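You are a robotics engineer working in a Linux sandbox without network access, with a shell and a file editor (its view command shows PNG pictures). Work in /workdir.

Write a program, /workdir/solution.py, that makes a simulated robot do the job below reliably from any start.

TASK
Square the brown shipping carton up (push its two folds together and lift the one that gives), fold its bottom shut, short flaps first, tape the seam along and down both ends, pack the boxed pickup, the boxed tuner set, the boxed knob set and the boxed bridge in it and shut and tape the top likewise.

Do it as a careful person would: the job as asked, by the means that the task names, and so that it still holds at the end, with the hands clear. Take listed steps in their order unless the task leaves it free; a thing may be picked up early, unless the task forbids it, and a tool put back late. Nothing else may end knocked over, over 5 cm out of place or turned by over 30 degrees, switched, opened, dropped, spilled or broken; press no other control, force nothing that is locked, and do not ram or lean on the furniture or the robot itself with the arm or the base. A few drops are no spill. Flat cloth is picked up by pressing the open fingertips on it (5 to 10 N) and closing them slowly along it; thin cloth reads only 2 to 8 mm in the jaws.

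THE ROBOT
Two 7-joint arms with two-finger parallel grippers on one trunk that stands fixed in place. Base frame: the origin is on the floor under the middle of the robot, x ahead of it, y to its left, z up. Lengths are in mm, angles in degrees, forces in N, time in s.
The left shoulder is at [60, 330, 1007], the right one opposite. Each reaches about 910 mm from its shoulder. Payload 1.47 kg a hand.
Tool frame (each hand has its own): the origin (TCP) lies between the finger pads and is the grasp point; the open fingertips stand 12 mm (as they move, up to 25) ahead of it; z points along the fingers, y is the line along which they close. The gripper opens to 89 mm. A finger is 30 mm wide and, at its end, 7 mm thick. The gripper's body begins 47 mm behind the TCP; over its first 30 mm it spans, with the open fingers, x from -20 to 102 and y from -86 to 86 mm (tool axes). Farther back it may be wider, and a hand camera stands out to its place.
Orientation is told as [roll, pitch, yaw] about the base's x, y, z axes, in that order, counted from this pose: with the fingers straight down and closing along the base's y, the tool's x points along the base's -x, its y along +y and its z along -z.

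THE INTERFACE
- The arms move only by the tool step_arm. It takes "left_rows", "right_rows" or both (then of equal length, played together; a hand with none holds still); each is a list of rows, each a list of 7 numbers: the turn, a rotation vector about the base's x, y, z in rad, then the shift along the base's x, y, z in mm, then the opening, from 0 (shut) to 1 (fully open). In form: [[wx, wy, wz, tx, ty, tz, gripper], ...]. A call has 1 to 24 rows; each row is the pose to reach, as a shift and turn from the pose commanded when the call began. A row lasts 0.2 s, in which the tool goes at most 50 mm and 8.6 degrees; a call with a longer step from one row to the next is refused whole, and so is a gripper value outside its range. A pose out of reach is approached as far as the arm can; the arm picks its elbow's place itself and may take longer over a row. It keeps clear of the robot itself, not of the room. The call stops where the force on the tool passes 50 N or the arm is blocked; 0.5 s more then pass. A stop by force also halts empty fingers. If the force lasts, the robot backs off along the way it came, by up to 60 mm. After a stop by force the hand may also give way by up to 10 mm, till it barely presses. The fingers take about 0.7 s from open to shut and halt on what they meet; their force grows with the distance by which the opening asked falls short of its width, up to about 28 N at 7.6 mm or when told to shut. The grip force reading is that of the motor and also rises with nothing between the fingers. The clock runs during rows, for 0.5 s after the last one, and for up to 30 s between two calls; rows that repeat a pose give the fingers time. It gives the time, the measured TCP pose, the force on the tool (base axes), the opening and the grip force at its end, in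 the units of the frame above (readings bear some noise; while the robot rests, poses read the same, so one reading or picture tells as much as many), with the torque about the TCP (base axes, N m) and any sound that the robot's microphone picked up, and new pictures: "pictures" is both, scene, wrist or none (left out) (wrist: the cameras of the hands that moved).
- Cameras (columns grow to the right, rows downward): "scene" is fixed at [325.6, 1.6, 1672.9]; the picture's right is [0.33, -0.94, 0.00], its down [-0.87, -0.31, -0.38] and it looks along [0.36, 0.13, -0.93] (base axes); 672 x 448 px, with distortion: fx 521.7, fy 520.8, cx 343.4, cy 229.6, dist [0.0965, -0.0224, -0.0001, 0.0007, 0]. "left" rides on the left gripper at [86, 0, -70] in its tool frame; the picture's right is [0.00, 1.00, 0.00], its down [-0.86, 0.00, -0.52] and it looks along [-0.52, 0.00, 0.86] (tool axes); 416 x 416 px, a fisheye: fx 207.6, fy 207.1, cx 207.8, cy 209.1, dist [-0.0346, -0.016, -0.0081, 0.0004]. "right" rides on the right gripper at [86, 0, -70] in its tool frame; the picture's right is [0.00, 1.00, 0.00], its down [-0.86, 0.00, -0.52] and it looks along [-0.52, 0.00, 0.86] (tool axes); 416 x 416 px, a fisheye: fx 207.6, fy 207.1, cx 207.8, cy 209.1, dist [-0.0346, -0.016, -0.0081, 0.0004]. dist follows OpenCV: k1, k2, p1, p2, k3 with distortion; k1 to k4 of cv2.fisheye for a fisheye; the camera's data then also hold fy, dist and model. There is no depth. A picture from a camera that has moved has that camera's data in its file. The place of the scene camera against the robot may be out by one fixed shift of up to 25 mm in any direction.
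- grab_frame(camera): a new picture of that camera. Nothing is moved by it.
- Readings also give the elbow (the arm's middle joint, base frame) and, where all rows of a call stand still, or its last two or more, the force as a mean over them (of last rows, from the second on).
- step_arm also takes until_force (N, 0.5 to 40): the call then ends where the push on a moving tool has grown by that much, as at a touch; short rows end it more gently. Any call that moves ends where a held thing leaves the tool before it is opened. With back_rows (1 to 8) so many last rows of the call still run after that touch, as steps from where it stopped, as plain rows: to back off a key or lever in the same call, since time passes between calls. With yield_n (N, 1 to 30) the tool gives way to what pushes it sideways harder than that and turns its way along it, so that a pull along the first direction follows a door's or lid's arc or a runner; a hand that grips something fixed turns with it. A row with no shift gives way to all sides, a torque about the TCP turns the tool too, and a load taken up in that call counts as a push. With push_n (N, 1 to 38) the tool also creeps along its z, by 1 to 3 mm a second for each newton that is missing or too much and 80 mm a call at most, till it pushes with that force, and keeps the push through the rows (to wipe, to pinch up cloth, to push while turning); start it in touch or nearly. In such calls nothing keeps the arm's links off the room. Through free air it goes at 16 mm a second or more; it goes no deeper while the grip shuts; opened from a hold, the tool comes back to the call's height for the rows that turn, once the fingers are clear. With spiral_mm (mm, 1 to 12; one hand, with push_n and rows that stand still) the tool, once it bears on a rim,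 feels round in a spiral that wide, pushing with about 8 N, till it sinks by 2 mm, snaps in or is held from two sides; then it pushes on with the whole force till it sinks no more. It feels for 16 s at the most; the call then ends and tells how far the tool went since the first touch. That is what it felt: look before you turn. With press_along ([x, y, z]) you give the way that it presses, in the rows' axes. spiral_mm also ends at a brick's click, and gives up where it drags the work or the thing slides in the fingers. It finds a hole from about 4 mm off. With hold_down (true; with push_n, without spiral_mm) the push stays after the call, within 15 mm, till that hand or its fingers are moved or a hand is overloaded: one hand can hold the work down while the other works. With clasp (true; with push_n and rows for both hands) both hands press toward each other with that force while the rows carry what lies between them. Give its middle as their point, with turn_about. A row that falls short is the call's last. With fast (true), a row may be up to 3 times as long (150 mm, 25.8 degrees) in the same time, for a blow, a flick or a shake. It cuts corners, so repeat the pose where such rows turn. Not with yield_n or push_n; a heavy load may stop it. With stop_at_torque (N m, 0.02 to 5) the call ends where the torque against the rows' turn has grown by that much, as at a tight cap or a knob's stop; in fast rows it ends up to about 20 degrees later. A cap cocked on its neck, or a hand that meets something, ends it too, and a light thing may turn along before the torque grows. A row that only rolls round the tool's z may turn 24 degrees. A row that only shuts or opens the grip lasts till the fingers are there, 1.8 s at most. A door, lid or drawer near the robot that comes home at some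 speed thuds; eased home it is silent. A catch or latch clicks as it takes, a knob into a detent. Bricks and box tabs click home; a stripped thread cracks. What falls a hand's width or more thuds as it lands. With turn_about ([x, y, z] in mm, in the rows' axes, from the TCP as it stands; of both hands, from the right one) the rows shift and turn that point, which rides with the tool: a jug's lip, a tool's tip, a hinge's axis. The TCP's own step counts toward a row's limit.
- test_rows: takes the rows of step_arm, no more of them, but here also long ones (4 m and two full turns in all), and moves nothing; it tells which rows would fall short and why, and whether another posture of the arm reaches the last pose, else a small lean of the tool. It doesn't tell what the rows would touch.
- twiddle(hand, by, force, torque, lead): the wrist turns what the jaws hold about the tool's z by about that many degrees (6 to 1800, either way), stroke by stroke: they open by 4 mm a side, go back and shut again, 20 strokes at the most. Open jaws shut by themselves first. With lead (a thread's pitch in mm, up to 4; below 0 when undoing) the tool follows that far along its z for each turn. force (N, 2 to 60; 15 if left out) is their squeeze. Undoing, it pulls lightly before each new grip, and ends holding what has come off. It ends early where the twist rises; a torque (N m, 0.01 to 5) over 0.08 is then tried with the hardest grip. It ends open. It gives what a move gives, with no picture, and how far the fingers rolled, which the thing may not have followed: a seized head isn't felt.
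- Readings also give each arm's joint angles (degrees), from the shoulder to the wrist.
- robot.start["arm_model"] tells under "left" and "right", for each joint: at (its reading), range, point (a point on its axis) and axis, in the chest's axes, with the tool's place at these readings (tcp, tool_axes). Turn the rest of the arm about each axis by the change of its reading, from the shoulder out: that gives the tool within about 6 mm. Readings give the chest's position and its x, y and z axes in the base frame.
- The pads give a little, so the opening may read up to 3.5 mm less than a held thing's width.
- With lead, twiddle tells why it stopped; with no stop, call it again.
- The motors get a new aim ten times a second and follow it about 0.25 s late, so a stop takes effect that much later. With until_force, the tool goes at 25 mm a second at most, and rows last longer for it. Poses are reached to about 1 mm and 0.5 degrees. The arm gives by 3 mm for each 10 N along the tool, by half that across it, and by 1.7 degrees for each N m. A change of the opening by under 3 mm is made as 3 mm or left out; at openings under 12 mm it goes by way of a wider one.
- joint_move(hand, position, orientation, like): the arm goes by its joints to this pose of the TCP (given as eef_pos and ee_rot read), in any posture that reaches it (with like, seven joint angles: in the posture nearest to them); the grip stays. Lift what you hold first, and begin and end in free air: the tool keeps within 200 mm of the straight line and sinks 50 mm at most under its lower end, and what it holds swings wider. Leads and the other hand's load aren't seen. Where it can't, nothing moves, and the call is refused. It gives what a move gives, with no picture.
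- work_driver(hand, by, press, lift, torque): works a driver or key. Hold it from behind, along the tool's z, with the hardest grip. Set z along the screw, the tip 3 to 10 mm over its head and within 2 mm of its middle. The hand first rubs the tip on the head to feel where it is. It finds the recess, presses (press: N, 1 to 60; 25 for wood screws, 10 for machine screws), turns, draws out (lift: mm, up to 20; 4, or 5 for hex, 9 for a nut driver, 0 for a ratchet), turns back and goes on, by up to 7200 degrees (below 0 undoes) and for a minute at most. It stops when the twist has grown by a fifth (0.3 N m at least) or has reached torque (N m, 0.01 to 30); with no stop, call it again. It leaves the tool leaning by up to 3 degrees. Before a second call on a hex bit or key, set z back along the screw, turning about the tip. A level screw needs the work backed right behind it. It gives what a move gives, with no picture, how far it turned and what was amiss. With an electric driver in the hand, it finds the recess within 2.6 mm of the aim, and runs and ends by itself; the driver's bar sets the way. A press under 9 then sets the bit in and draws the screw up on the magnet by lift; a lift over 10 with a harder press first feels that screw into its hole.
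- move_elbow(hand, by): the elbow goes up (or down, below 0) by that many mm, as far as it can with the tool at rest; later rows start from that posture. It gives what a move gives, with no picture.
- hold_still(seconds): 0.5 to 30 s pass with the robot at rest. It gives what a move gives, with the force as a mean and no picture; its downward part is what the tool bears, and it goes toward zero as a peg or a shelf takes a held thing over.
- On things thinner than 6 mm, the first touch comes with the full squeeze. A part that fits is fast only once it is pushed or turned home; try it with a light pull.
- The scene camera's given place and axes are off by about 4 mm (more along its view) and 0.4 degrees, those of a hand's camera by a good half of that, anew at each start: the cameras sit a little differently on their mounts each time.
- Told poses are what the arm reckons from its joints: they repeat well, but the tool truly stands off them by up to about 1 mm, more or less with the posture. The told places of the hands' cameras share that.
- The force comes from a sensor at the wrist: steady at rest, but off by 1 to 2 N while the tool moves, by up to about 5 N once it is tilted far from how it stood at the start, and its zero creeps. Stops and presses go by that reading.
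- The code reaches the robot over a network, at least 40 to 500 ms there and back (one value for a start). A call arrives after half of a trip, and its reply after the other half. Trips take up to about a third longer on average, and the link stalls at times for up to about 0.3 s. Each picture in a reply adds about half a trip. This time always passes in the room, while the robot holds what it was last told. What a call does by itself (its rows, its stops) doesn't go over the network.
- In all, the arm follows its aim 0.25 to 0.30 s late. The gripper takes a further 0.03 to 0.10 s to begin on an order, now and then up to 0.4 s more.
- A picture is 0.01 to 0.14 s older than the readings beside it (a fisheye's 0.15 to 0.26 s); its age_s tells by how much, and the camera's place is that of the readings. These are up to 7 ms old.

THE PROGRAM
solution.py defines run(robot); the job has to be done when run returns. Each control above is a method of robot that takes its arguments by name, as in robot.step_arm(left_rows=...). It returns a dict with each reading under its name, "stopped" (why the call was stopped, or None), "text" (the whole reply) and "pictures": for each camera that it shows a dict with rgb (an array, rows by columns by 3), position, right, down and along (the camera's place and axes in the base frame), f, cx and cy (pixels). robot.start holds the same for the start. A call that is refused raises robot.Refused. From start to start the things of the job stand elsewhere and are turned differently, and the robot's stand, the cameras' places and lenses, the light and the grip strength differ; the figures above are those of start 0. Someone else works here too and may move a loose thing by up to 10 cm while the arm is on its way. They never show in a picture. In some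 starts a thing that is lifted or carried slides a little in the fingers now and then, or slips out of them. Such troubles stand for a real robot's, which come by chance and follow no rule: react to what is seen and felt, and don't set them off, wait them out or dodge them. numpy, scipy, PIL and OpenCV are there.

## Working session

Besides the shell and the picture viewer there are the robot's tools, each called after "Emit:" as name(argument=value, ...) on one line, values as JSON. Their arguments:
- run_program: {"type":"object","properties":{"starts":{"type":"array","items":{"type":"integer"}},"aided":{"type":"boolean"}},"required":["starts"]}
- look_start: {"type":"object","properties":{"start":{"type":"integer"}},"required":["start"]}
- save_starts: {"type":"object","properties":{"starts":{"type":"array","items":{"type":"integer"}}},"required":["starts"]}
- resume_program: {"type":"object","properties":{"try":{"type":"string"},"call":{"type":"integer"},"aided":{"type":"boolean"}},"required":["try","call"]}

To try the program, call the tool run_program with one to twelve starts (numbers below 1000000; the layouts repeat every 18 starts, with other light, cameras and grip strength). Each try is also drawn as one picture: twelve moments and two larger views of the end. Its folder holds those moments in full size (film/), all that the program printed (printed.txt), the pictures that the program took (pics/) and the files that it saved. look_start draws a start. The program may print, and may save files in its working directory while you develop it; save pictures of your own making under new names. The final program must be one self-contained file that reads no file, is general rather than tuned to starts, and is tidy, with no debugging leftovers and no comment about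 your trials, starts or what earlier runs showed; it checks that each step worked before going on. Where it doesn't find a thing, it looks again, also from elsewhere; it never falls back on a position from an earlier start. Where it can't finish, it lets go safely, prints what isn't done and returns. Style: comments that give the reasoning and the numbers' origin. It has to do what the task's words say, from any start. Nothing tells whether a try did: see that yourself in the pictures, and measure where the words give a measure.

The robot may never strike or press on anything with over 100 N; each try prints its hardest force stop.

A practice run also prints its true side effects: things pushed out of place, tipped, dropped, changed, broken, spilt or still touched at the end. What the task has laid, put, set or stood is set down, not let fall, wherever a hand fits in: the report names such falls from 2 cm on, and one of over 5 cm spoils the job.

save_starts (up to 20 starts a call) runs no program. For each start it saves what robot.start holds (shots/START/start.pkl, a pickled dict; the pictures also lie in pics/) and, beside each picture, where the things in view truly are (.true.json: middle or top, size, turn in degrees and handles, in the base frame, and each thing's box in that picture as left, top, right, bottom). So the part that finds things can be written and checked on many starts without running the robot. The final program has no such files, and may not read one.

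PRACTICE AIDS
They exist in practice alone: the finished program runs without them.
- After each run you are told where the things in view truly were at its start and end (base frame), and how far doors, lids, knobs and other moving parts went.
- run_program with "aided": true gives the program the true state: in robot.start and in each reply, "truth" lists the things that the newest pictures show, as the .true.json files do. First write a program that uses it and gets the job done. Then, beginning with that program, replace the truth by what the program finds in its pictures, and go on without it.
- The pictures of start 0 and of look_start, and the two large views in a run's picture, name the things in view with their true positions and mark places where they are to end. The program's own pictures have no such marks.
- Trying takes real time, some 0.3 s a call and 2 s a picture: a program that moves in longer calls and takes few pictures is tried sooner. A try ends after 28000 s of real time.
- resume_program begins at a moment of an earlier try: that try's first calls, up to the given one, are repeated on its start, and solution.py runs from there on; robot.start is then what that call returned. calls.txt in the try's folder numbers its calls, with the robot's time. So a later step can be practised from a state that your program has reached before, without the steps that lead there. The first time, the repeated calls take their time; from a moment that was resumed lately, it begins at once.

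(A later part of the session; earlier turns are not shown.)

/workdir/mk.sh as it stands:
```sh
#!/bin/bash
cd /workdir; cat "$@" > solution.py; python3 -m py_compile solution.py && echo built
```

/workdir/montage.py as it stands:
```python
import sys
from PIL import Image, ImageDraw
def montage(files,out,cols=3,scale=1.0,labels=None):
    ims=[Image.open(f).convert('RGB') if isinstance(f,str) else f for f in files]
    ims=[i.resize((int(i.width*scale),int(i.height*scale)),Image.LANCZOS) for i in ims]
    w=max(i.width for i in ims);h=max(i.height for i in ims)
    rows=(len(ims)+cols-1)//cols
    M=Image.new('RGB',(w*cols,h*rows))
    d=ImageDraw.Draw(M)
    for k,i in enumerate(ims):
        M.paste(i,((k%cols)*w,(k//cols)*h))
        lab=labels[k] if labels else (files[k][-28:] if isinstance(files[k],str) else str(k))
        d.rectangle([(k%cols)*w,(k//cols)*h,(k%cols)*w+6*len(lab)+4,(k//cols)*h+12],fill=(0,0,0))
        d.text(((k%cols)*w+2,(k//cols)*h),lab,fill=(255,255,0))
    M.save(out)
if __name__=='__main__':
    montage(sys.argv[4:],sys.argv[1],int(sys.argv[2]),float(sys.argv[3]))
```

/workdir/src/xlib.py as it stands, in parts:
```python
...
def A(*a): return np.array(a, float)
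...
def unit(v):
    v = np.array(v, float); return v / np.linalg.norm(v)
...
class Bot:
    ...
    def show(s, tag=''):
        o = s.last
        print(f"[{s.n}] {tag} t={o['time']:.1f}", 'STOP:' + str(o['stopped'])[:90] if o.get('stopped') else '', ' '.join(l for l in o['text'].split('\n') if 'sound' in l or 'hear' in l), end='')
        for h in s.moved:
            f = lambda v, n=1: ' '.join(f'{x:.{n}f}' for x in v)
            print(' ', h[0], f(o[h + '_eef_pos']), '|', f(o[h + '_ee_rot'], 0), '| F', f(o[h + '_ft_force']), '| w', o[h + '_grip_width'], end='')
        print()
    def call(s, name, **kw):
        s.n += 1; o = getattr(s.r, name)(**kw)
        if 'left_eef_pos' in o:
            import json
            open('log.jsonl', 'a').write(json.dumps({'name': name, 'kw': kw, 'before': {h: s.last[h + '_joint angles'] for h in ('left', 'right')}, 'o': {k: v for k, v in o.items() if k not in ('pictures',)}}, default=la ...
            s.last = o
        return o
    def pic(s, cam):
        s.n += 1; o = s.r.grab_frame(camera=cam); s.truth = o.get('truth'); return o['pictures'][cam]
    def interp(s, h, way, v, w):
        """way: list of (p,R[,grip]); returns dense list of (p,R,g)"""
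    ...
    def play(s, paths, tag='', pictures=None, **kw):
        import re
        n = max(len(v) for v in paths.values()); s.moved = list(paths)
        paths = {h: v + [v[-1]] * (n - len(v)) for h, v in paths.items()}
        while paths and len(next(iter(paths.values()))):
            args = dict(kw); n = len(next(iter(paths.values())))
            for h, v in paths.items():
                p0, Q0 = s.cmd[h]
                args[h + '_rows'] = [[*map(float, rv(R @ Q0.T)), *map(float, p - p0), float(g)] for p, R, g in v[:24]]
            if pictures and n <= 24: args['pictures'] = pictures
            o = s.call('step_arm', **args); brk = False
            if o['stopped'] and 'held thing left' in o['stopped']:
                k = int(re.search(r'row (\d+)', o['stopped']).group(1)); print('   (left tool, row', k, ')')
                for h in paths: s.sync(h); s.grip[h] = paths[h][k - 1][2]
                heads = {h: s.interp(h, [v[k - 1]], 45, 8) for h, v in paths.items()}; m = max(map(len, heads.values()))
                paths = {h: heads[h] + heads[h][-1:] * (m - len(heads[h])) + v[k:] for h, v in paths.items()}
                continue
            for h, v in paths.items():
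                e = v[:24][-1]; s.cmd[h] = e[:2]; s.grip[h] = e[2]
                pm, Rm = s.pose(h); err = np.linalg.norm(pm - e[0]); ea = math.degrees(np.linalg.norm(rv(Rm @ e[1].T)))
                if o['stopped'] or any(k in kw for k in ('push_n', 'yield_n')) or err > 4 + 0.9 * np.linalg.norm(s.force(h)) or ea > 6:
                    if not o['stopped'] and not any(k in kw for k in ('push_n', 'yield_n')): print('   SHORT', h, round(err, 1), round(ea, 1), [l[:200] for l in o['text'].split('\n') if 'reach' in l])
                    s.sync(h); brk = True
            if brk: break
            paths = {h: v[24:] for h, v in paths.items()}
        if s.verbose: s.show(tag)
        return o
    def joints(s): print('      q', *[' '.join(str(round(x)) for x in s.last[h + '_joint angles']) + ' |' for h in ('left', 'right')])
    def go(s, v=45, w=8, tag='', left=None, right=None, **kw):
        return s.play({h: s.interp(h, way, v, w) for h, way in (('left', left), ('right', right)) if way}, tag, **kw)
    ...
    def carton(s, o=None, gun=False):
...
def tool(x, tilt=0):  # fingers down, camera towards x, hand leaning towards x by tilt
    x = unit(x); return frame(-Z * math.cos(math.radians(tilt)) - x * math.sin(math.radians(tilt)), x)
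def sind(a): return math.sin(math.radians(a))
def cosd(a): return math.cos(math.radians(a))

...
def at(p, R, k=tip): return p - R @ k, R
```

```bash
cd /workdir && ls runs/015_start13/pics runs/015_start13/film runs/014_start13/pics; ls runs/011_start13/pics runs/013_start13/pics; python3 montage.py tmp/m.png 2 1.3 runs/015_start13/pics/*right.png runs/015_start13/pics/*left.png
```

```text
runs/014_start13/pics:
000_left.json
000_left.png
000_right.json
000_right.png
000_scene.json
000_scene.png
005_right.json
005_right.png
011_right.json
011_right.png
011_scene.json
011_scene.png
014_left.json
014_left.png
015_scene.json
015_scene.png
016_scene.json
016_scene.png
017_scene.json
017_scene.png
018_left.json
018_left.png

runs/015_start13/film:
00_0s.png
01_5s.png
02_12s.png
03_12s.png
04_17s.png
05_20s.png
06_24s.png
07_25s.png
08_28s.png
09_28s.png
10_29s.png
11_31s.png

runs/015_start13/pics:
000_left.json
000_left.png
000_right.json
000_right.png
000_scene.json
000_scene.png
005_right.json
005_right.png
010_right.json
010_right.png
010_scene.json
010_scene.png
013_scene.json
013_scene.png
014_scene.json
014_scene.png
015_scene.json
015_scene.png
016_scene.json
016_scene.png
runs/011_start13/pics:
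028_scene.json
028_scene.png
031_scene.json
031_scene.png
032_scene.json
032_scene.png
033_right.json
033_right.png
033_scene.json
033_scene.png
034_right.json
034_right.png
034_scene.json
034_scene.png
035_right.json
035_right.png
035_scene.json
035_scene.png
036_right.json
036_right.png
036_scene.json
036_scene.png
037_right.json
037_right.png
037_scene.json
037_scene.png
038_right.json
038_right.png
038_scene.json
038_scene.png
039_right.json
039_right.png
039_scene.json
039_scene.png
040_right.json
040_right.png
040_scene.json
040_scene.png
041_right.json
041_right.png
041_scene.json
041_scene.png
042_right.json
042_right.png
042_scene.json
042_scene.png

runs/013_start13/pics:
000_left.json
000_left.png
000_right.json
000_right.png
000_scene.json
000_scene.png
004_left.json
004_left.png
006_left.json
006_left.png
010_left.json
010_left.png
012_left.json
012_left.png
014_left.json
014_left.png
017_left.json
017_left.png
018_scene.json
018_scene.png
```

View /workdir/tmp/m.png

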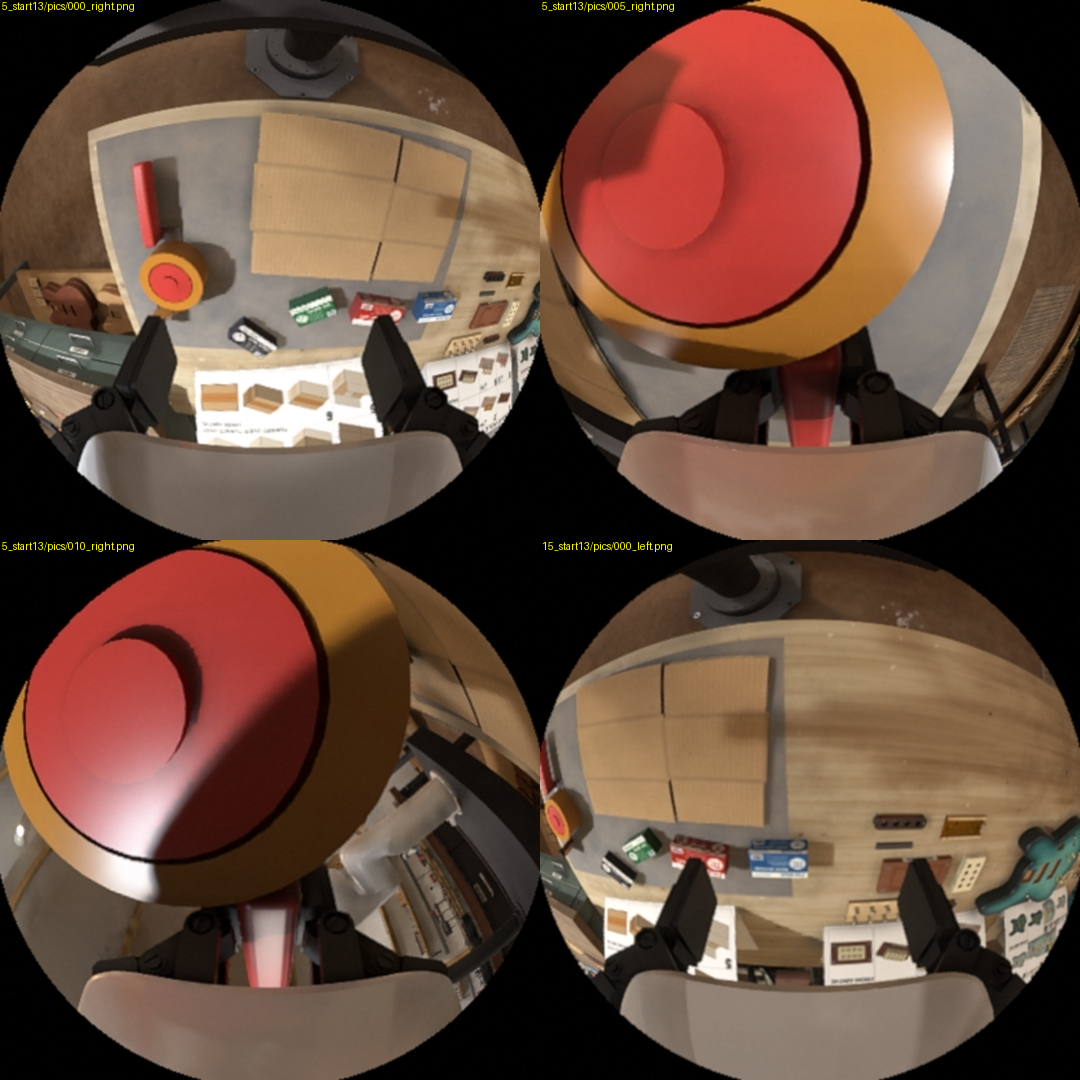

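```bash
cd /workdir && python3 - <<'E'
s=open('src/xlib.py').read()
s=s.replace("        if s.verbose: s.show(tag)\n        return o\n","        if s.verbose: s.show(tag)\n        if o['stopped'] and 'passed its limit' in o['stopped']: s.show('ABORT'); s.carton(); raise SystemExit\n        return o\n")
s+='''
def tipz(g): return float(np.interp(g, [0, .35, .7, 1], [25, 24.5, 21.5, 12]))
def touch(P, N, R, g):
    """pose whose finger ends lie on the plane through P with normal N"""
    return P + N * (15 * abs(N @ R[:, 0]) + (44.4 * g + 7) * abs(N @ R[:, 1])) - R[:, 2] * tipz(g), R, g
'''
open('src/xlib.py','w').write(s)
E
cat > src/g1.py <<'E'
def run(robot):
    b = Bot(robot)
    e = unit(A(213, -15, 0)); u = np.cross(Z, e); c = A(441.5, -10.5, 866)
    def lp(sg, th, r, off=3.5, g=.7, de=0):
        n = sg * u; H = c + 75 * n + 51 * Z + de * e; N = cosd(th) * n + sind(th) * Z
        return touch(H + r * (cosd(th) * Z - sind(th) * n) + off * N, N, tool(n, 45), g)
    RL = tool(u, 8)
    b.go(right=[(A(620, -30, 1030), None), (A(560, -190, 1040), None, .7), lp(-1, 0, 80, 70), lp(-1, 0, 54, 15)], left=[(A(400, 0, 1040), None), touch(c + 22 * u + 160 * Z, Z, RL, 1), touch(c + 22 * u + 90 * Z, Z, RL, 1)]); b.joints()
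    b.go(left=[touch(c + 22 * u + 49 * Z, Z, RL, 1)], v=10, pictures='scene'); b.carton()
    b.go(right=[lp(-1, th, 54) for th in range(0, 31, 5)], v=12, pictures='scene'); b.carton()
    b.go(right=[lp(-1, th, 54) for th in range(40, 61, 10)], v=12, pictures='scene'); b.carton()
    b.go(left=[touch(c + 30 * u + 150 * Z, Z, RL, 1), lp(1, 0, 170, 40), lp(1, 0, 80, 50), lp(1, 0, 54, 15)], pictures='scene'); b.carton()
    b.go(right=[lp(-1, th, 54) for th in (70, 80, 90, 92)], v=12, pictures='scene'); b.carton()
    b.go(left=[lp(1, th, 54) for th in range(0, 46, 9)], v=12, pictures='scene'); b.carton()
    b.go(left=[lp(1, th, 54) for th in (54, 63, 72, 81, 90, 92)], v=12, pictures='scene'); b.carton(); b.joints()
    b.go(left=[lp(1, th, 54) for th in (75, 60, 45, 30)] + [lp(1, 20, 80, 50)], right=[lp(-1, th, 54) for th in (75, 60, 45, 30)] + [lp(-1, 20, 80, 50)], v=20, pictures='scene'); b.carton()
E
./mk.sh src/xlib.py src/g1.py
```

```text
built
```

Emit:
resume_program(try="022_start13", call=28, aided=true)

```text
start 13: the program ran to its end; ended at 88 s after 10 calls; force stops 0; side effects: none; picture: runs/024_start13/film.png
truly, at the start (base frame, mm): boxed pickup middle [668.0, 209.0, 758.0], turned -90.0 degrees; brown shipping carton inside top [437.0, 99.0, 818.0], turned -95.0 degrees; boxed tuner set middle [670.0, 69.0, 757.0], turned -102.0 degrees; boxed knob set middle [658.0, -58.0, 755.0], turned 115.0 degrees; boxed bridge middle [736.0, -169.0, 754.0], turned 46.0 degrees; brown shipping carton left wall middle [484.0, 125.0, 748.0], turned to 2.0 degrees (shut 90.0, open 0.0); brown shipping carton left bottom flap middle [400.0, 133.0, 748.0], turned to 0.0 degrees (shut 90.0, open 0.0); brown shipping carton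 left top flap middle [569.0, 118.0, 748.0], turned to 0.0 degrees (shut 90.0, open 0.0); brown shipping carton back wall middle [469.0, -54.0, 751.0], turned to 178.0 degrees (shut 90.0, open 0.0); brown shipping carton front bottom flap middle [393.0, 103.0, 742.0], turned to 0.0 degrees (shut 90.0, open 0.0); brown shipping carton back bottom flap middle [381.0, -47.0, 751.0], turned to 0.0 degrees (shut 90.0, open 0.0); wound copper coil middle [605.0, 400.0, 746.0], turned -90.0 degrees; brown shipping carton front top flap middle [570.0, 88.0, 742.0], turned to 0.0 degrees (shut 90.0, open 0.0); brown shipping carton back top flap middle [558.0, -61.0, 751.0], turned to 0.0 degrees (shut 90.0, open 0.0); red tape gun middle [544.0, -301.0, 769.0], turned -1.0 degrees; flat ceramic magnet middle [655.0, 400.0, 743.0], turned -90.0 degrees
truly, at the end (base frame, mm): brown shipping carton middle [456.0, 133.0, 866.0], turned 177.0 degrees; boxed pickup middle [668.0, 209.0, 758.0], turned -90.0 degrees; brown shipping carton inside top [452.0, 57.0, 911.0], turned 177.0 degrees; boxed tuner set middle [670.0, 69.0, 757.0], turned -102.0 degrees; boxed knob set middle [658.0, -58.0, 755.0], turned 115.0 degrees; boxed bridge middle [736.0, -169.0, 754.0], turned 46.0 degrees; brown shipping carton front bottom flap middle [456.0, 131.0, 955.0], turned to 3.2 degrees (shut 90.0, open 0.0); brown shipping carton back bottom flap middle [442.0, -19.0, 955.0], turned to 1.2 degrees (shut 90.0, open 0.0); brown shipping carton right bottom flap middle [379.0, 60.0, 923.0], turned to 75.1 degrees (shut 90.0, open 0.0); brown shipping carton left bottom flap middle [518.0, 54.0, 919.0], turned to 81.8 degrees (shut 90.0, open 0.0); brown shipping carton back wall middle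 [442.0, -20.0, 866.0], turned to 92.2 degrees (shut 90.0, open 0.0); brown shipping carton right wall middle [342.0, 63.0, 866.0], turned to 87.8 degrees (shut 90.0, open 0.0); brown shipping carton left wall middle [556.0, 50.0, 866.0], turned to 87.8 degrees (shut 90.0, open 0.0); brown shipping carton front top flap middle [456.0, 133.0, 778.0], turned to 0.9 degrees (shut 90.0, open 0.0); brown shipping carton right top flap middle [343.0, 63.0, 782.0], turned to 0.2 degrees (shut 90.0, open 0.0); brown shipping carton back top flap middle [442.0, -19.0, 778.0], turned to 1.5 degrees (shut 90.0, open 0.0)
truly, parts that move: brown shipping carton left wall turns from 90 (shut) to 0 (open) degrees: 2 at the start, 2 to 89.8 on the way, 87.8 at the end; brown shipping carton left bottom flap turns from 90 (shut) to 0 (open) degrees: 0 at the start, 0 to 90.4 on the way, 81.8 at the end; brown shipping carton left top flap turns from 90 (shut) to 0 (open) degrees: 0 at the start, 0 to 0 on the way, 0 at the end; brown shipping carton back wall turns from 90 (shut) to 0 (open) degrees: 178 at the start, 90.1 to 178 on the way, 92.2 at the end; brown shipping carton front bottom flap turns from 90 (shut) to 0 (open) degrees: 0 at the start, 0 to 15.3 on the way, 3.2 at the end; brown shipping carton back bottom flap turns from 90 (shut) to 0 (open) degrees: 0 at the start, -0.2 to 14.2 on the way, 1.2 at the end; brown shipping carton front top flap turns from 90 (shut) to 0 (open) degrees: 0 at the start, -8.6 to 7.9 on the way, 0.9 at the end; brown shipping carton back top flap turns from 90 (shut) to 0 (open) degrees: 0 at the start, -1.5 to 4 on the way, 1.5 at the end
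[1]  t=69.1    l 443.4 12.9 970.1 | 0 -8 -94 | F -0.1 0.0 0.1 | w 88.9  r 433.2 -125.8 986.3 | 0 -45 86 | F -0.6 -0.4 -0.2 | w 61.9
      q 54 2 -17 115 8 59 119 | 20 -17 -9 141 52 55 74 |
[2]  t=70.7    l 443.9 12.6 929.8 | 0 -8 -94 | F -0.7 0.5 2.6 | w 88.9
      backB=-0.2 backT=0.7 frontT=0.4 leftB=90.1 leftW=87.4 rightB=89.9 rightT=0.2 root[451.0, 66.0, 866.0] yaw176.0 tilt90
[3]  t=72.8    r 437.0 -80.5 983.0 | -0 -45 86 | F -0.5 -1.4 0.7 | w 62.3
      backB=5.1 backT=0.6 frontT=3.1 leftB=90.4 leftW=87.4 rightB=90.2 rightT=0.2 root[452.0, 93.0, 866.0] yaw176.0 tilt90
[4]  t=74.3    r 439.4 -60.0 968.8 | -0 -45 86 | F -1.1 -5.7 5.8 | w 62.6
      backB=12.8 backT=-0.9 frontB=5.4 frontT=7.9 leftB=89.8 leftW=87.4 rightB=89.7 rightT=0.2 root[454.0, 108.0, 866.0] yaw176.0 tilt90
[5]  t=77.6    l 454.3 109.4 1000.4 | 0 -46 -94 | F -3.5 9.4 25.7 | w 64.4
      backB=12.4 backT=4 frontB=14.1 frontT=-8.6 leftB=78.5 leftW=89.8 rightB=77.9 rightT=0.2 root[452.0, 108.0, 866.0] yaw176.0 tilt90
[6]  t=79.7    r 442.4 -54.8 954.4 | -1 -46 86 | F -5.7 -17.5 14.6 | w 65.2
      backB=14.2 backT=-1.5 frontB=15.3 frontT=-3.1 leftB=79.1 leftW=89.8 rightB=78.6 root[452.0, 115.0, 866.0] yaw176.0 tilt90
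   (left tool, row 6 )
[8]  t=82.7    l 444.9 43.8 972.3 | 0 -45 -94 | F 0.3 -0.4 0.5 | w 61.9
      backB=0.4 backT=0.9 frontB=1.3 frontT=1.1 leftB=74 leftW=87.6 rightB=75.1 rightT=0.2 root[455.0, 138.0, 866.0] yaw177.0 tilt90
[9]  t=85.2    l 444.0 25.6 944.9 | -0 -45 -94 | F -0.1 1.4 1.3 | w 61.6
      backB=1.2 backT=1.7 frontB=3.5 frontT=0.9 leftB=87 leftW=87.5 rightB=86.7 rightT=0.2 root[456.0, 133.0, 866.0] yaw177.0 tilt90
      q 58 -2 -34 132 59 49 70 | 26 -7 -2 138 63 44 72 |
[10]  t=87.5    l 449.4 105.2 1027.2 | 0 -45 -94 | F 0.5 -0.3 0.7 | w 61.9  r 434.0 -125.8 1026.9 | 0 -45 86 | F -0.4 0.0 -0.2 | w 63.7
      backB=1.2 backT=1.5 frontB=3.2 frontT=0.9 leftB=81.8 leftW=87.8 rightB=75.1 rightT=0.2 root[456.0, 133.0, 866.0] yaw177.0 tilt90
```

```bash
cd /workdir
cat > src/g2.py <<'E'
def run(robot):
    b = Bot(robot)
    e = unit(A(213, -15, 0)); u = np.cross(Z, e); c = A(441.5, -10.5, 866)
    def lp(sg, th, r, off=3.5, g=.7, de=0):
        n = sg * u; H = c + 75 * n + 51 * Z + de * e; N = cosd(th) * n + sind(th) * Z
        return touch(H + r * (cosd(th) * Z - sind(th) * n) + off * N, N, tool(n, 45), g)
    def edge(sg, th, dz):
        n = sg * u; H = c + 75 * n + 51 * Z; N = cosd(th) * n + sind(th) * Z
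        return at(H + 74 * (cosd(th) * Z - sind(th) * n) + 3.5 * N + dz * Z, tool(n, 15 + th * 2 / 3), A(-4, 0, 21.5)) + (.7,)
    RL = tool(u, 0)
    b.go(right=[(A(620, -30, 1030), None), (A(560, -190, 1040), None, .7), edge(-1, 0, 50), edge(-1, 0, 8)], left=[(A(400, 0, 1040), None), touch(c + 32 * u + 160 * Z, Z, RL, 1), touch(c + 32 * u + 90 * Z, Z, RL, 1)]); b.joints()
    b.go(left=[touch(c + 32 * u + 49 * Z, Z, RL, 1)], v=10); b.carton()
    b.go(right=[edge(-1, 0, -8)], until_force=2); b.carton()
    dz = b.cmd['right'][0][2] - edge(-1, 0, 0)[0][2]; print('dz', dz)
    b.go(right=[edge(-1, 0, dz - 2)] + [edge(-1, th, dz - 2.5) for th in range(3, 16, 3)], v=12); b.carton()
    b.go(right=[edge(-1, th, dz - 2.5) for th in range(20, 46, 5)], v=12, pictures='scene'); b.carton()
    b.go(left=[touch(c + 35 * u + 160 * Z, Z, RL, 1), (c + 130 * u + 190 * Z, tool(u, 25), .7), lp(1, 0, 80, 50), lp(1, 0, 54, 15)], pictures='scene'); b.carton()
    b.go(right=[lp(-1, th, r) for th, r in ((55, 66), (65, 60), (75, 56), (85, 54), (92, 54))], v=12, pictures='scene'); b.carton()
    b.go(left=[lp(1, th, 54) for th in range(0, 46, 9)], v=12, pictures='scene'); b.carton()
    b.go(left=[lp(1, th, 54) for th in (54, 63, 72, 81, 90, 92)], v=12, pictures='scene'); b.carton(); b.joints()
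    b.go(left=[lp(1, th, 54) for th in (75, 60, 45, 30)] + [lp(1, 20, 80, 50)], right=[lp(-1, th, 54) for th in (75, 60, 45, 30)] + [lp(-1, 20, 80, 50)], v=20, pictures='scene'); b.carton()
E
./mk.sh src/xlib.py src/g2.py
```

```text
built
```

Emit:
resume_program(try="022_start13", call=28, aided=true)

```text
start 13: the program ran to its end; ended at 84 s after 9 calls; force stops 1, the hardest at 59 N; side effects: order back bottom is still touched; order front bottom is still touched; picture: runs/025_start13/film.png
truly, at the start (base frame, mm): boxed pickup middle [668.0, 209.0, 758.0], turned -90.0 degrees; brown shipping carton inside top [437.0, 99.0, 818.0], turned -95.0 degrees; boxed tuner set middle [670.0, 69.0, 757.0], turned -102.0 degrees; boxed knob set middle [658.0, -58.0, 755.0], turned 115.0 degrees; boxed bridge middle [736.0, -169.0, 754.0], turned 46.0 degrees; brown shipping carton left wall middle [484.0, 125.0, 748.0], turned to 2.0 degrees (shut 90.0, open 0.0); brown shipping carton left bottom flap middle [400.0, 133.0, 748.0], turned to 0.0 degrees (shut 90.0, open 0.0); brown shipping carton left top flap middle [569.0, 118.0, 748.0], turned to 0.0 degrees (shut 90.0, open 0.0); brown shipping carton back wall middle [469.0, -54.0, 751.0], turned to 178.0 degrees (shut 90.0, open 0.0); brown shipping carton front bottom flap middle [393.0, 103.0, 742.0], turned to 0.0 degrees (shut 90.0, open 0.0); brown shipping carton back bottom flap middle [381.0, -47.0, 751.0], turned to 0.0 degrees (shut 90.0, open 0.0); wound copper coil middle [605.0, 400.0, 746.0], turned -90.0 degrees; brown shipping carton front top flap middle [570.0, 88.0, 742.0], turned to 0.0 degrees (shut 90.0, open 0.0); brown shipping carton back top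 flap middle [558.0, -61.0, 751.0], turned to 0.0 degrees (shut 90.0, open 0.0); red tape gun middle [544.0, -301.0, 769.0], turned -1.0 degrees; flat ceramic magnet middle [655.0, 400.0, 743.0], turned -90.0 degrees
truly, at the end (base frame, mm): brown shipping carton middle [457.0, 81.0, 866.0], turned 176.0 degrees; boxed pickup middle [668.0, 209.0, 758.0], turned -90.0 degrees; brown shipping carton inside top [452.0, 4.0, 911.0], turned 176.0 degrees; boxed tuner set middle [670.0, 69.0, 757.0], turned -102.0 degrees; boxed knob set middle [658.0, -58.0, 755.0], turned 115.0 degrees; boxed bridge middle [736.0, -169.0, 754.0], turned 46.0 degrees; brown shipping carton back bottom flap middle [448.0, -66.0, 955.0], turned to 8.9 degrees (shut 90.0, open 0.0); brown shipping carton front bottom flap middle [457.0, 75.0, 955.0], turned to 9.7 degrees (shut 90.0, open 0.0); brown shipping carton back wall middle [447.0, -72.0, 866.0], turned to 90.0 degrees (shut 90.0, open 0.0); brown shipping carton right bottom flap middle [382.0, 9.0, 923.0], turned to 75.1 degrees (shut 90.0, open 0.0); brown shipping carton left bottom flap middle [522.0, 0.0, 925.0], turned to 72.7 degrees (shut 90.0, open 0.0); brown shipping carton right wall middle [346.0, 11.0, 866.0], turned to 90.0 degrees (shut 90.0, open 0.0); brown shipping carton left wall middle [559.0, -3.0, 866.0], turned to 90.0 degrees (shut 90.0, open 0.0); brown shipping carton back top flap middle [447.0, -70.0, 778.0], turned to 3.0 degrees (shut 90.0, open 0.0); brown shipping carton right top flap middle [346.0, 12.0, 782.0], turned to 0.2 degrees (shut 90.0, open 0.0); brown shipping carton front top flap middle [457.0, 83.0, 778.0], turned to -2.3 degrees (shut 90.0, open 0.0)
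truly, parts that move: brown shipping carton left wall turns from 90 (shut) to 0 (open) degrees: 2 at the start, 2 to 90.2 on the way, 90 at the end; brown shipping carton left bottom flap turns from 90 (shut) to 0 (open) degrees: 0 at the start, 0 to 90.6 on the way, 72.7 at the end; brown shipping carton left top flap turns from 90 (shut) to 0 (open) degrees: 0 at the start, 0 to 0 on the way, 0 at the end; brown shipping carton back wall turns from 90 (shut) to 0 (open) degrees: 178 at the start, 89.8 to 178 on the way, 90 at the end; brown shipping carton front bottom flap turns from 90 (shut) to 0 (open) degrees: 0 at the start, 0 to 10.3 on the way, 9.7 at the end; brown shipping carton back bottom flap turns from 90 (shut) to 0 (open) degrees: 0 at the start, -0.2 to 36.4 on the way, 8.9 at the end; brown shipping carton front top flap turns from 90 (shut) to 0 (open) degrees: 0 at the start, -3.3 to 7.1 on the way, -2.3 at the end; brown shipping carton back top flap turns from 90 (shut) to 0 (open) degrees: 0 at the start, -0.2 to 3 on the way, 3 at the end
[1]  t=68.7    l 444.3 21.1 968.4 | -0 -0 -94 | F -0.1 -0.1 0.1 | w 88.9  r 435.4 -98.3 1019.7 | -0 -15 86 | F -0.6 -0.3 0.2 | w 61.9
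      q 54 5 -16 112 2 64 123 | 25 -13 0 125 15 62 113 |
[2]  t=70.3    l 444.0 21.0 927.5 | -0 -0 -94 | F -0.4 -0.3 2.2 | w 88.9
      backB=-0.2 frontT=0.4 leftB=90.6 leftW=87.4 rightB=90.3 rightT=0.2 root[450.0, 66.0, 866.0] yaw176.0 tilt90
[3]  t=71.6 STOP:stopped in row 1 (right hand): the force on the tool changed by as much as was asked; the    r 435.6 -98.2 1012.1 | 0 -15 86 | F -0.2 -0.2 0.7 | w 61.9
      backB=0.1 frontT=0.4 leftB=90.3 leftW=87.4 rightB=90 rightT=0.2 root[450.0, 66.0, 866.0] yaw176.0 tilt90
dz 1.3678709151951125
[4]  t=73.5    r 437.3 -83.8 1009.0 | -0 -25 86 | F 0.2 -2.3 4.8 | w 62.3
      backB=9.6 backT=-0.1 frontT=3.8 leftB=90 leftW=87.7 rightB=89.7 rightT=0.2 root[451.0, 71.0, 866.0] yaw176.0 tilt90
[5]  t=75.3    r 440.0 -54.1 986.9 | -0 -45 86 | F -0.5 -1.5 6.0 | w 62.3
      backB=36.4 backT=-0.2 frontT=7.1 leftB=89.8 leftW=87.9 rightB=89.6 rightT=0.2 root[451.0, 76.0, 866.0] yaw176.0 tilt90
[6]  t=78.2    l 453.5 113.9 1002.6 | 0 -46 -95 | F -6.3 16.6 28.8 | w 67.0
      backB=10.7 backT=2.2 frontB=7 frontT=-3.3 leftB=71.3 leftW=89.3 rightB=78.7 rightT=0.2 root[455.0, 105.0, 866.0] yaw176.0 tilt90
[7]  t=79.9    r 443.3 -56.1 947.8 | 0 -45 85 | F 2.0 -14.3 3.4 | w 67.7
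      backB=8.1 backT=-0.1 frontB=9.9 leftB=71.7 leftW=90.2 rightB=75.1 rightT=0.2 root[455.0, 107.0, 866.0] yaw176.0 tilt90
[8]  t=82.3    l 453.8 58.9 979.6 | 1 -46 -94 | F 3.0 23.5 11.6 | w 91.1
      backB=8.6 backT=1.2 frontB=10.3 leftB=72.3 leftW=90.1 rightB=75.5 rightT=0.2 root[454.0, 87.0, 866.0] yaw177.0 tilt90
[9]  t=83.8 STOP:stopped in row 5 (left hand): the force on the tool passed its limit at 59 N (the readings   l 458.4 55.8 982.7 | 1 -46 -94 | F -0.4 7.0 7.6 | w 83.2
[9] ABORT t=83.8 STOP:stopped in row 5 (left hand): the force on the tool passed its limit at 59 N (the readings   l 458.4 55.8 982.7 | 1 -46 -94 | F -0.4 7.0 7.6 | w 83.2
      backB=8.9 backT=3 frontB=9.7 frontT=-2.3 leftB=72.7 leftW=90 rightB=75.1 rightT=0.2 root[457.0, 81.0, 866.0] yaw176.0 tilt90
```

```bash
cd /workdir
python3 - <<'E'
s=open('/workdir/src/g2.py').read()
a=s.index("    b.go(right=[edge(-1, 0, dz - 2)]")
s=s[:a]+'''    b.go(right=[edge(-1, 0, dz - 3)] + [edge(-1, th, dz - 4) for th in range(3, 16, 3)], v=12); b.carton()
    b.go(right=[edge(-1, th, dz - 3.5) for th in range(20, 46, 5)], v=12); b.carton()
    b.go(right=[lp(-1, th, r) for th, r in ((55, 66), (65, 60), (75, 56), (85, 54), (92, 54))], v=12, pictures='scene'); b.carton()
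    b.go(left=[touch(c + 35 * u + 160 * Z, Z, RL, 1), (c + 140 * u + 190 * Z, tool(u, 25), .7), lp(1, 0, 110, 70), lp(1, 0, 54, 30)]); b.carton()
    b.go(left=[lp(1, th, 54) for th in range(0, 46, 9)], v=12, pictures='scene'); b.carton()
    b.go(left=[lp(1, th, 54) for th in (54, 63, 72, 81, 90, 92)], v=12, pictures='scene'); b.carton(); b.joints()
    b.go(left=[lp(1, th, 54) for th in (75, 60, 45, 30)] + [lp(1, 20, 80, 50)], right=[lp(-1, th, 54) for th in (75, 60, 45, 30)] + [lp(-1, 20, 80, 50)], v=20, pictures='scene'); b.carton()
'''
open('/workdir/src/g3.py','w').write(s)
E
./mk.sh src/xlib.py src/g3.py
```

```text
built
```

Emit:
resume_program(try="022_start13", call=28, aided=true)

```text
start 13: the program ran to its end; ended at 87 s after 10 calls; force stops 0; side effects: none; picture: runs/026_start13/film.png
truly, at the start (base frame, mm): boxed pickup middle [668.0, 209.0, 758.0], turned -90.0 degrees; brown shipping carton inside top [437.0, 99.0, 818.0], turned -95.0 degrees; boxed tuner set middle [670.0, 69.0, 757.0], turned -102.0 degrees; boxed knob set middle [658.0, -58.0, 755.0], turned 115.0 degrees; boxed bridge middle [736.0, -169.0, 754.0], turned 46.0 degrees; brown shipping carton left wall middle [484.0, 125.0, 748.0], turned to 2.0 degrees (shut 90.0, open 0.0); brown shipping carton left bottom flap middle [400.0, 133.0, 748.0], turned to 0.0 degrees (shut 90.0, open 0.0); brown shipping carton left top flap middle [569.0, 118.0, 748.0], turned to 0.0 degrees (shut 90.0, open 0.0); brown shipping carton back wall middle [469.0, -54.0, 751.0], turned to 178.0 degrees (shut 90.0, open 0.0); brown shipping carton front bottom flap middle [393.0, 103.0, 742.0], turned to 0.0 degrees (shut 90.0, open 0.0); brown shipping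 carton back bottom flap middle [381.0, -47.0, 751.0], turned to 0.0 degrees (shut 90.0, open 0.0); wound copper coil middle [605.0, 400.0, 746.0], turned -90.0 degrees; brown shipping carton front top flap middle [570.0, 88.0, 742.0], turned to 0.0 degrees (shut 90.0, open 0.0); brown shipping carton back top flap middle [558.0, -61.0, 751.0], turned to 0.0 degrees (shut 90.0, open 0.0); red tape gun middle [544.0, -301.0, 769.0], turned -1.0 degrees; flat ceramic magnet middle [655.0, 400.0, 743.0], turned -90.0 degrees
truly, at the end (base frame, mm): brown shipping carton middle [446.0, 1.0, 866.0], turned 176.0 degrees; boxed pickup middle [668.0, 209.0, 758.0], turned -90.0 degrees; brown shipping carton inside top [441.0, -76.0, 911.0], turned 176.0 degrees; boxed tuner set middle [670.0, 69.0, 757.0], turned -102.0 degrees; boxed knob set middle [658.0, -58.0, 755.0], turned 115.0 degrees; boxed bridge middle [736.0, -169.0, 754.0], turned 46.0 degrees; brown shipping carton back bottom flap middle [431.0, -124.0, 943.0], turned to 47.4 degrees (shut 90.0, open 0.0); brown shipping carton front bottom flap middle [446.0, -2.0, 955.0], turned to 3.9 degrees (shut 90.0, open 0.0); brown shipping carton right bottom flap middle [369.0, -73.0, 914.0], turned to 88.6 degrees (shut 90.0, open 0.0); brown shipping carton left bottom flap middle [506.0, -79.0, 916.0], turned to 85.5 degrees (shut 90.0, open 0.0); brown shipping carton back wall middle [429.0, -152.0, 866.0], turned to 92.4 degrees (shut 90.0, open 0.0); brown shipping carton right wall middle [331.0, -68.0, 866.0], turned to 87.6 degrees (shut 90.0, open 0.0); brown shipping carton left wall middle [544.0, -83.0, 866.0], turned to 87.6 degrees (shut 90.0, open 0.0); brown shipping carton back top flap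 middle [430.0, -149.0, 778.0], turned to 4.7 degrees (shut 90.0, open 0.0); brown shipping carton front top flap middle [446.0, 1.0, 778.0], turned to -0.0 degrees (shut 90.0, open 0.0); brown shipping carton right top flap middle [331.0, -68.0, 781.0], turned to 0.2 degrees (shut 90.0, open 0.0)
truly, parts that move: brown shipping carton left wall turns from 90 (shut) to 0 (open) degrees: 2 at the start, 2 to 87.9 on the way, 87.6 at the end; brown shipping carton left bottom flap turns from 90 (shut) to 0 (open) degrees: 0 at the start, 0 to 90.6 on the way, 85.5 at the end; brown shipping carton left top flap turns from 90 (shut) to 0 (open) degrees: 0 at the start, 0 to 0 on the way, 0 at the end; brown shipping carton back wall turns from 90 (shut) to 0 (open) degrees: 178 at the start, 92.1 to 178 on the way, 92.4 at the end; brown shipping carton front bottom flap turns from 90 (shut) to 0 (open) degrees: 0 at the start, 0 to 4.8 on the way, 3.9 at the end; brown shipping carton back bottom flap turns from 90 (shut) to 0 (open) degrees: 0 at the start, -0.2 to 83 on the way, 47.4 at the end; brown shipping carton front top flap turns from 90 (shut) to 0 (open) degrees: 0 at the start, 0 to 6.9 on the way, -0 at the end; brown shipping carton back top flap turns from 90 (shut) to 0 (open) degrees: 0 at the start, -0.8 to 4.9 on the way, 4.7 at the end
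[1]  t=68.7    l 444.3 21.1 968.4 | -0 -0 -94 | F -0.1 -0.1 0.1 | w 88.9  r 435.4 -98.3 1019.7 | -0 -15 86 | F -0.6 -0.3 0.2 | w 61.9
      q 54 5 -16 112 2 64 123 | 25 -13 0 125 15 62 113 |
[2]  t=70.3    l 444.0 21.0 927.5 | -0 -0 -94 | F -0.4 -0.3 2.2 | w 88.9
      backB=-0.2 frontT=0.4 leftB=90.6 leftW=87.4 rightB=90.3 rightT=0.2 root[450.0, 66.0, 866.0] yaw176.0 tilt90
[3]  t=71.6 STOP:stopped in row 1 (right hand): the force on the tool changed by as much as was asked; the    r 435.6 -98.2 1012.1 | 0 -15 86 | F -0.2 -0.1 0.6 | w 61.9
      backB=0.1 frontT=0.4 leftB=90.3 leftW=87.4 rightB=90 rightT=0.2 root[450.0, 66.0, 866.0] yaw176.0 tilt90
dz 1.3678709151951125
[4]  t=73.5    r 437.7 -83.8 1008.4 | -0 -25 86 | F -0.2 -1.7 5.7 | w 62.6
      backB=10.9 backT=-0.5 frontT=3 leftB=90 leftW=87.8 rightB=89.8 rightT=0.2 root[451.0, 69.0, 866.0] yaw176.0 tilt90
[5]  t=75.3    r 439.8 -54.2 986.0 | -0 -46 86 | F -0.2 -1.6 5.8 | w 62.3
      backB=37.3 backT=-0.8 frontT=6.9 leftB=89.9 leftW=87.9 rightB=89.6 rightT=0.2 root[451.0, 75.0, 866.0] yaw176.0 tilt90
[6]  t=76.9    r 441.0 -46.2 949.7 | -0 -45 86 | F 1.4 0.7 7.1 | w 62.6
      backB=81.8 backT=1.1 frontT=5 leftB=89.9 leftW=87.9 rightB=89.6 rightT=0.2 root[451.0, 73.0, 866.0] yaw176.0 tilt90
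[7]  t=80.0    l 451.0 120.3 986.8 | 0 -45 -94 | F 0.5 -0.4 0.2 | w 61.9
      backB=83 backT=1.4 leftB=89 leftW=87.9 rightB=89.5 rightT=0.2 root[451.0, 72.0, 866.0] yaw176.0 tilt90
[8]  t=82.3    l 445.7 43.0 973.8 | 0 -45 -94 | F 0.5 -0.1 0.1 | w 61.9
      backB=63.6 backT=4.4 frontB=2.8 frontT=0.3 leftB=87.2 leftW=87.4 rightB=89 rightT=0.2 root[449.0, 12.0, 866.0] yaw175.0 tilt90
[9]  t=84.2    l 444.4 25.4 945.1 | 0 -45 -94 | F 0.6 1.6 1.8 | w 61.9
      backB=54 backT=4.9 frontB=4.8 leftB=87.2 leftW=87.5 rightB=88.8 rightT=0.2 root[446.0, 0.0, 866.0] yaw176.0 tilt90
      q 55 -2 -31 132 59 49 69 | 32 -7 -8 139 63 44 72 |
[10]  t=86.5    l 449.7 105.0 1027.3 | 0 -45 -94 | F 0.2 -0.3 0.4 | w 61.9  r 433.1 -126.5 1026.5 | 0 -45 86 | F -0.3 0.0 0.0 | w 61.9
      backB=47.4 backT=4.7 frontB=3.9 leftB=85.5 leftW=87.6 rightB=88.6 rightT=0.2 root[446.0, 1.0, 866.0] yaw176.0 tilt90
```

```bash
cd /workdir && cat > src/g4.py <<'E'
def run(robot):
    b = Bot(robot)
    e = unit(A(213, -15, 0)); u = np.cross(Z, e); c = A(442.5, -4.5, 866)
    def lp(sg, th, r, off=3.5, g=.7, de=0):
        n = sg * u; H = c + 75 * n + 51 * Z + de * e; N = cosd(th) * n + sind(th) * Z
        return touch(H + r * (cosd(th) * Z - sind(th) * n) + off * N, N, tool(n, 45), g)
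    b.verbose = False
    for off in (6, 2, -2, -6, -10, -14, -18):
        b.go(left=[lp(1, 0, 54, off)]); b.moved = ['left', 'right']; b.show(str(off)); b.carton()
    b.call('hold_still', seconds=5); b.show(); b.pic('scene'); b.pic('left'); b.pic('right')
E
./mk.sh src/xlib.py src/g4.py
```

```text
built
```

Emit:
resume_program(try="026_start13", call=35, aided=true)

```text
start 13: the program ran to its end; ended at 92 s after 11 calls; force stops 0; side effects: order back bottom is still touched; order front bottom is still touched; picture: runs/027_start13/film.png
truly, at the start (base frame, mm): boxed pickup middle [668.0, 209.0, 758.0], turned -90.0 degrees; brown shipping carton inside top [437.0, 99.0, 818.0], turned -95.0 degrees; boxed tuner set middle [670.0, 69.0, 757.0], turned -102.0 degrees; boxed knob set middle [658.0, -58.0, 755.0], turned 115.0 degrees; boxed bridge middle [736.0, -169.0, 754.0], turned 46.0 degrees; brown shipping carton left wall middle [484.0, 125.0, 748.0], turned to 2.0 degrees (shut 90.0, open 0.0); brown shipping carton left bottom flap middle [400.0, 133.0, 748.0], turned to 0.0 degrees (shut 90.0, open 0.0); brown shipping carton left top flap middle [569.0, 118.0, 748.0], turned to 0.0 degrees (shut 90.0, open 0.0); brown shipping carton back wall middle [469.0, -54.0, 751.0], turned to 178.0 degrees (shut 90.0, open 0.0); brown shipping carton front bottom flap middle [393.0, 103.0, 742.0], turned to 0.0 degrees (shut 90.0, open 0.0); brown shipping carton back bottom flap middle [381.0, -47.0, 751.0], turned to 0.0 degrees (shut 90.0, open 0.0); wound copper coil middle [605.0, 400.0, 746.0], turned -90.0 degrees; brown shipping carton front top flap middle [570.0, 88.0, 742.0], turned to 0.0 degrees (shut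 90.0, open 0.0); brown shipping carton back top flap middle [558.0, -61.0, 751.0], turned to 0.0 degrees (shut 90.0, open 0.0); red tape gun middle [544.0, -301.0, 769.0], turned -1.0 degrees; flat ceramic magnet middle [655.0, 400.0, 743.0], turned -90.0 degrees
truly, at the end (base frame, mm): brown shipping carton middle [452.0, 69.0, 869.0], turned 176.0 degrees; boxed pickup middle [668.0, 209.0, 758.0], turned -90.0 degrees; brown shipping carton inside top [447.0, -9.0, 912.0], turned 176.0 degrees; boxed tuner set middle [670.0, 69.0, 757.0], turned -102.0 degrees; boxed knob set middle [658.0, -58.0, 755.0], turned 115.0 degrees; boxed bridge middle [736.0, -169.0, 754.0], turned 46.0 degrees; brown shipping carton back bottom flap middle [438.0, -47.0, 921.0], turned to 85.6 degrees (shut 90.0, open 0.0); brown shipping carton front bottom flap middle [451.0, 59.0, 957.0], turned to 12.9 degrees (shut 90.0, open 0.0); brown shipping carton right bottom flap middle [375.0, -5.0, 915.0], turned to 89.6 degrees (shut 90.0, open 0.0); brown shipping carton left bottom flap middle [512.0, -12.0, 915.0], turned to 89.2 degrees (shut 90.0, open 0.0); brown shipping carton back wall middle [435.0, -84.0, 866.0], turned to 92.5 degrees (shut 90.0, open 0.0); brown shipping carton right wall middle [337.0, 0.0, 868.0], turned to 87.5 degrees (shut 90.0, open 0.0); brown shipping carton back top flap middle [435.0, -81.0, 778.0], turned to 2.0 degrees (shut 90.0, open 0.0); brown shipping carton right top flap middle [337.0, 1.0, 783.0], turned to 0.2 degrees (shut 90.0, open 0.0); brown shipping carton left top flap middle [550.0, -14.0, 783.0], turned to 0.0 degrees (shut 90.0, open 0.0); brown shipping carton front top flap middle [452.0, 69.0, 780.0], turned to 1.5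 degrees (shut 90.0, open 0.0)
truly, parts that move: brown shipping carton left wall turns from 90 (shut) to 0 (open) degrees: 2 at the start, 2 to 87.9 on the way, 87.5 at the end; brown shipping carton left bottom flap turns from 90 (shut) to 0 (open) degrees: 0 at the start, 0 to 90.6 on the way, 89.2 at the end; brown shipping carton left top flap turns from 90 (shut) to 0 (open) degrees: 0 at the start, 0 to 0 on the way, 0 at the end; brown shipping carton back wall turns from 90 (shut) to 0 (open) degrees: 178 at the start, 92.1 to 178 on the way, 92.5 at the end; brown shipping carton front bottom flap turns from 90 (shut) to 0 (open) degrees: 0 at the start, 0 to 12.9 on the way, 12.9 at the end; brown shipping carton back bottom flap turns from 90 (shut) to 0 (open) degrees: 0 at the start, -0.2 to 85.6 on the way, 85.6 at the end; brown shipping carton front top flap turns from 90 (shut) to 0 (open) degrees: 0 at the start, 0 to 6.9 on the way, 1.5 at the end; brown shipping carton back top flap turns from 90 (shut) to 0 (open) degrees: 0 at the start, -0.8 to 2 on the way, 2 at the end
[1] 6 t=80.9    l 450.1 101.0 986.0 | 0 -45 -94 | F 0.2 -0.4 0.6 | w 61.9  r 440.8 -46.6 948.8 | -0 -45 86 | F 0.8 -0.5 6.1 | w 62.3
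      backB=83 backT=1.4 leftB=89 leftW=87.9 rightB=89.5 rightT=0.2 root[451.0, 72.0, 866.0] yaw176.0 tilt90
[2] 2 t=81.7    l 449.5 98.0 986.1 | 0 -45 -94 | F 0.1 0.4 0.6 | w 61.9  r 440.8 -46.7 948.8 | -0 -45 86 | F 0.4 -1.0 6.3 | w 62.3
      backB=83 backT=1.5 frontB=1 leftB=89 leftW=87.9 rightB=89.5 rightT=0.2 root[451.0, 72.0, 866.0] yaw176.0 tilt90
[3] -2 t=82.6    l 449.5 94.3 986.0 | 0 -45 -94 | F 0.3 1.8 0.1 | w 61.9  r 440.8 -47.0 948.7 | -0 -45 86 | F 0.2 -1.5 6.4 | w 62.3
      backB=83.1 backT=1.6 frontB=4.1 leftB=89 leftW=87.8 rightB=89.5 rightT=0.2 root[451.0, 72.0, 867.0] yaw176.0 tilt90
[4] -6 t=83.4    l 449.6 90.4 986.4 | 0 -45 -94 | F 0.2 2.6 0.4 | w 61.9  r 440.8 -47.5 948.4 | -0 -45 86 | F -0.2 -2.3 6.1 | w 62.3
      backB=83.6 backT=1.6 frontB=6.5 leftB=89 leftW=87.7 rightB=89.5 rightT=0.2 root[451.0, 71.0, 867.0] yaw176.0 tilt90
[5] -10 t=84.2    l 449.7 87.0 986.7 | 0 -45 -94 | F 1.3 3.4 0.1 | w 61.9  r 440.6 -48.1 948.2 | -0 -45 86 | F -0.7 -3.8 5.8 | w 62.6
      backB=84.4 backT=1.6 frontB=8.7 leftB=89.1 leftW=87.6 rightB=89.6 rightT=0.2 root[452.0, 71.0, 868.0] yaw176.0 tilt90
[6] -14 t=85.1    l 449.5 83.9 986.4 | 0 -45 -94 | F 0.8 4.1 1.0 | w 61.9  r 440.6 -48.4 948.1 | -0 -45 86 | F -0.9 -4.1 6.0 | w 62.6
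      backB=84.6 backT=1.6 frontB=11.2 leftB=89.1 leftW=87.6 rightB=89.6 rightT=0.2 root[452.0, 70.0, 868.0] yaw176.0 tilt91
[7] -18 t=86.0    l 449.6 79.7 987.0 | 0 -45 -94 | F 0.7 4.3 1.8 | w 61.9  r 440.6 -48.4 947.9 | -0 -45 86 | F -0.8 -3.9 5.3 | w 62.3
      backB=85.6 backT=2 frontB=12.9 leftB=89.2 leftW=87.5 rightB=89.6 rightT=0.2 root[452.0, 69.0, 869.0] yaw176.0 tilt91
[8]  t=91.6    l 449.6 79.6 987.1 | 0 -45 -94 | F 0.8 4.1 1.3 | w 61.9  r 440.6 -48.4 947.9 | -0 -45 86 | F -0.8 -4.1 5.5 | w 62.3
```

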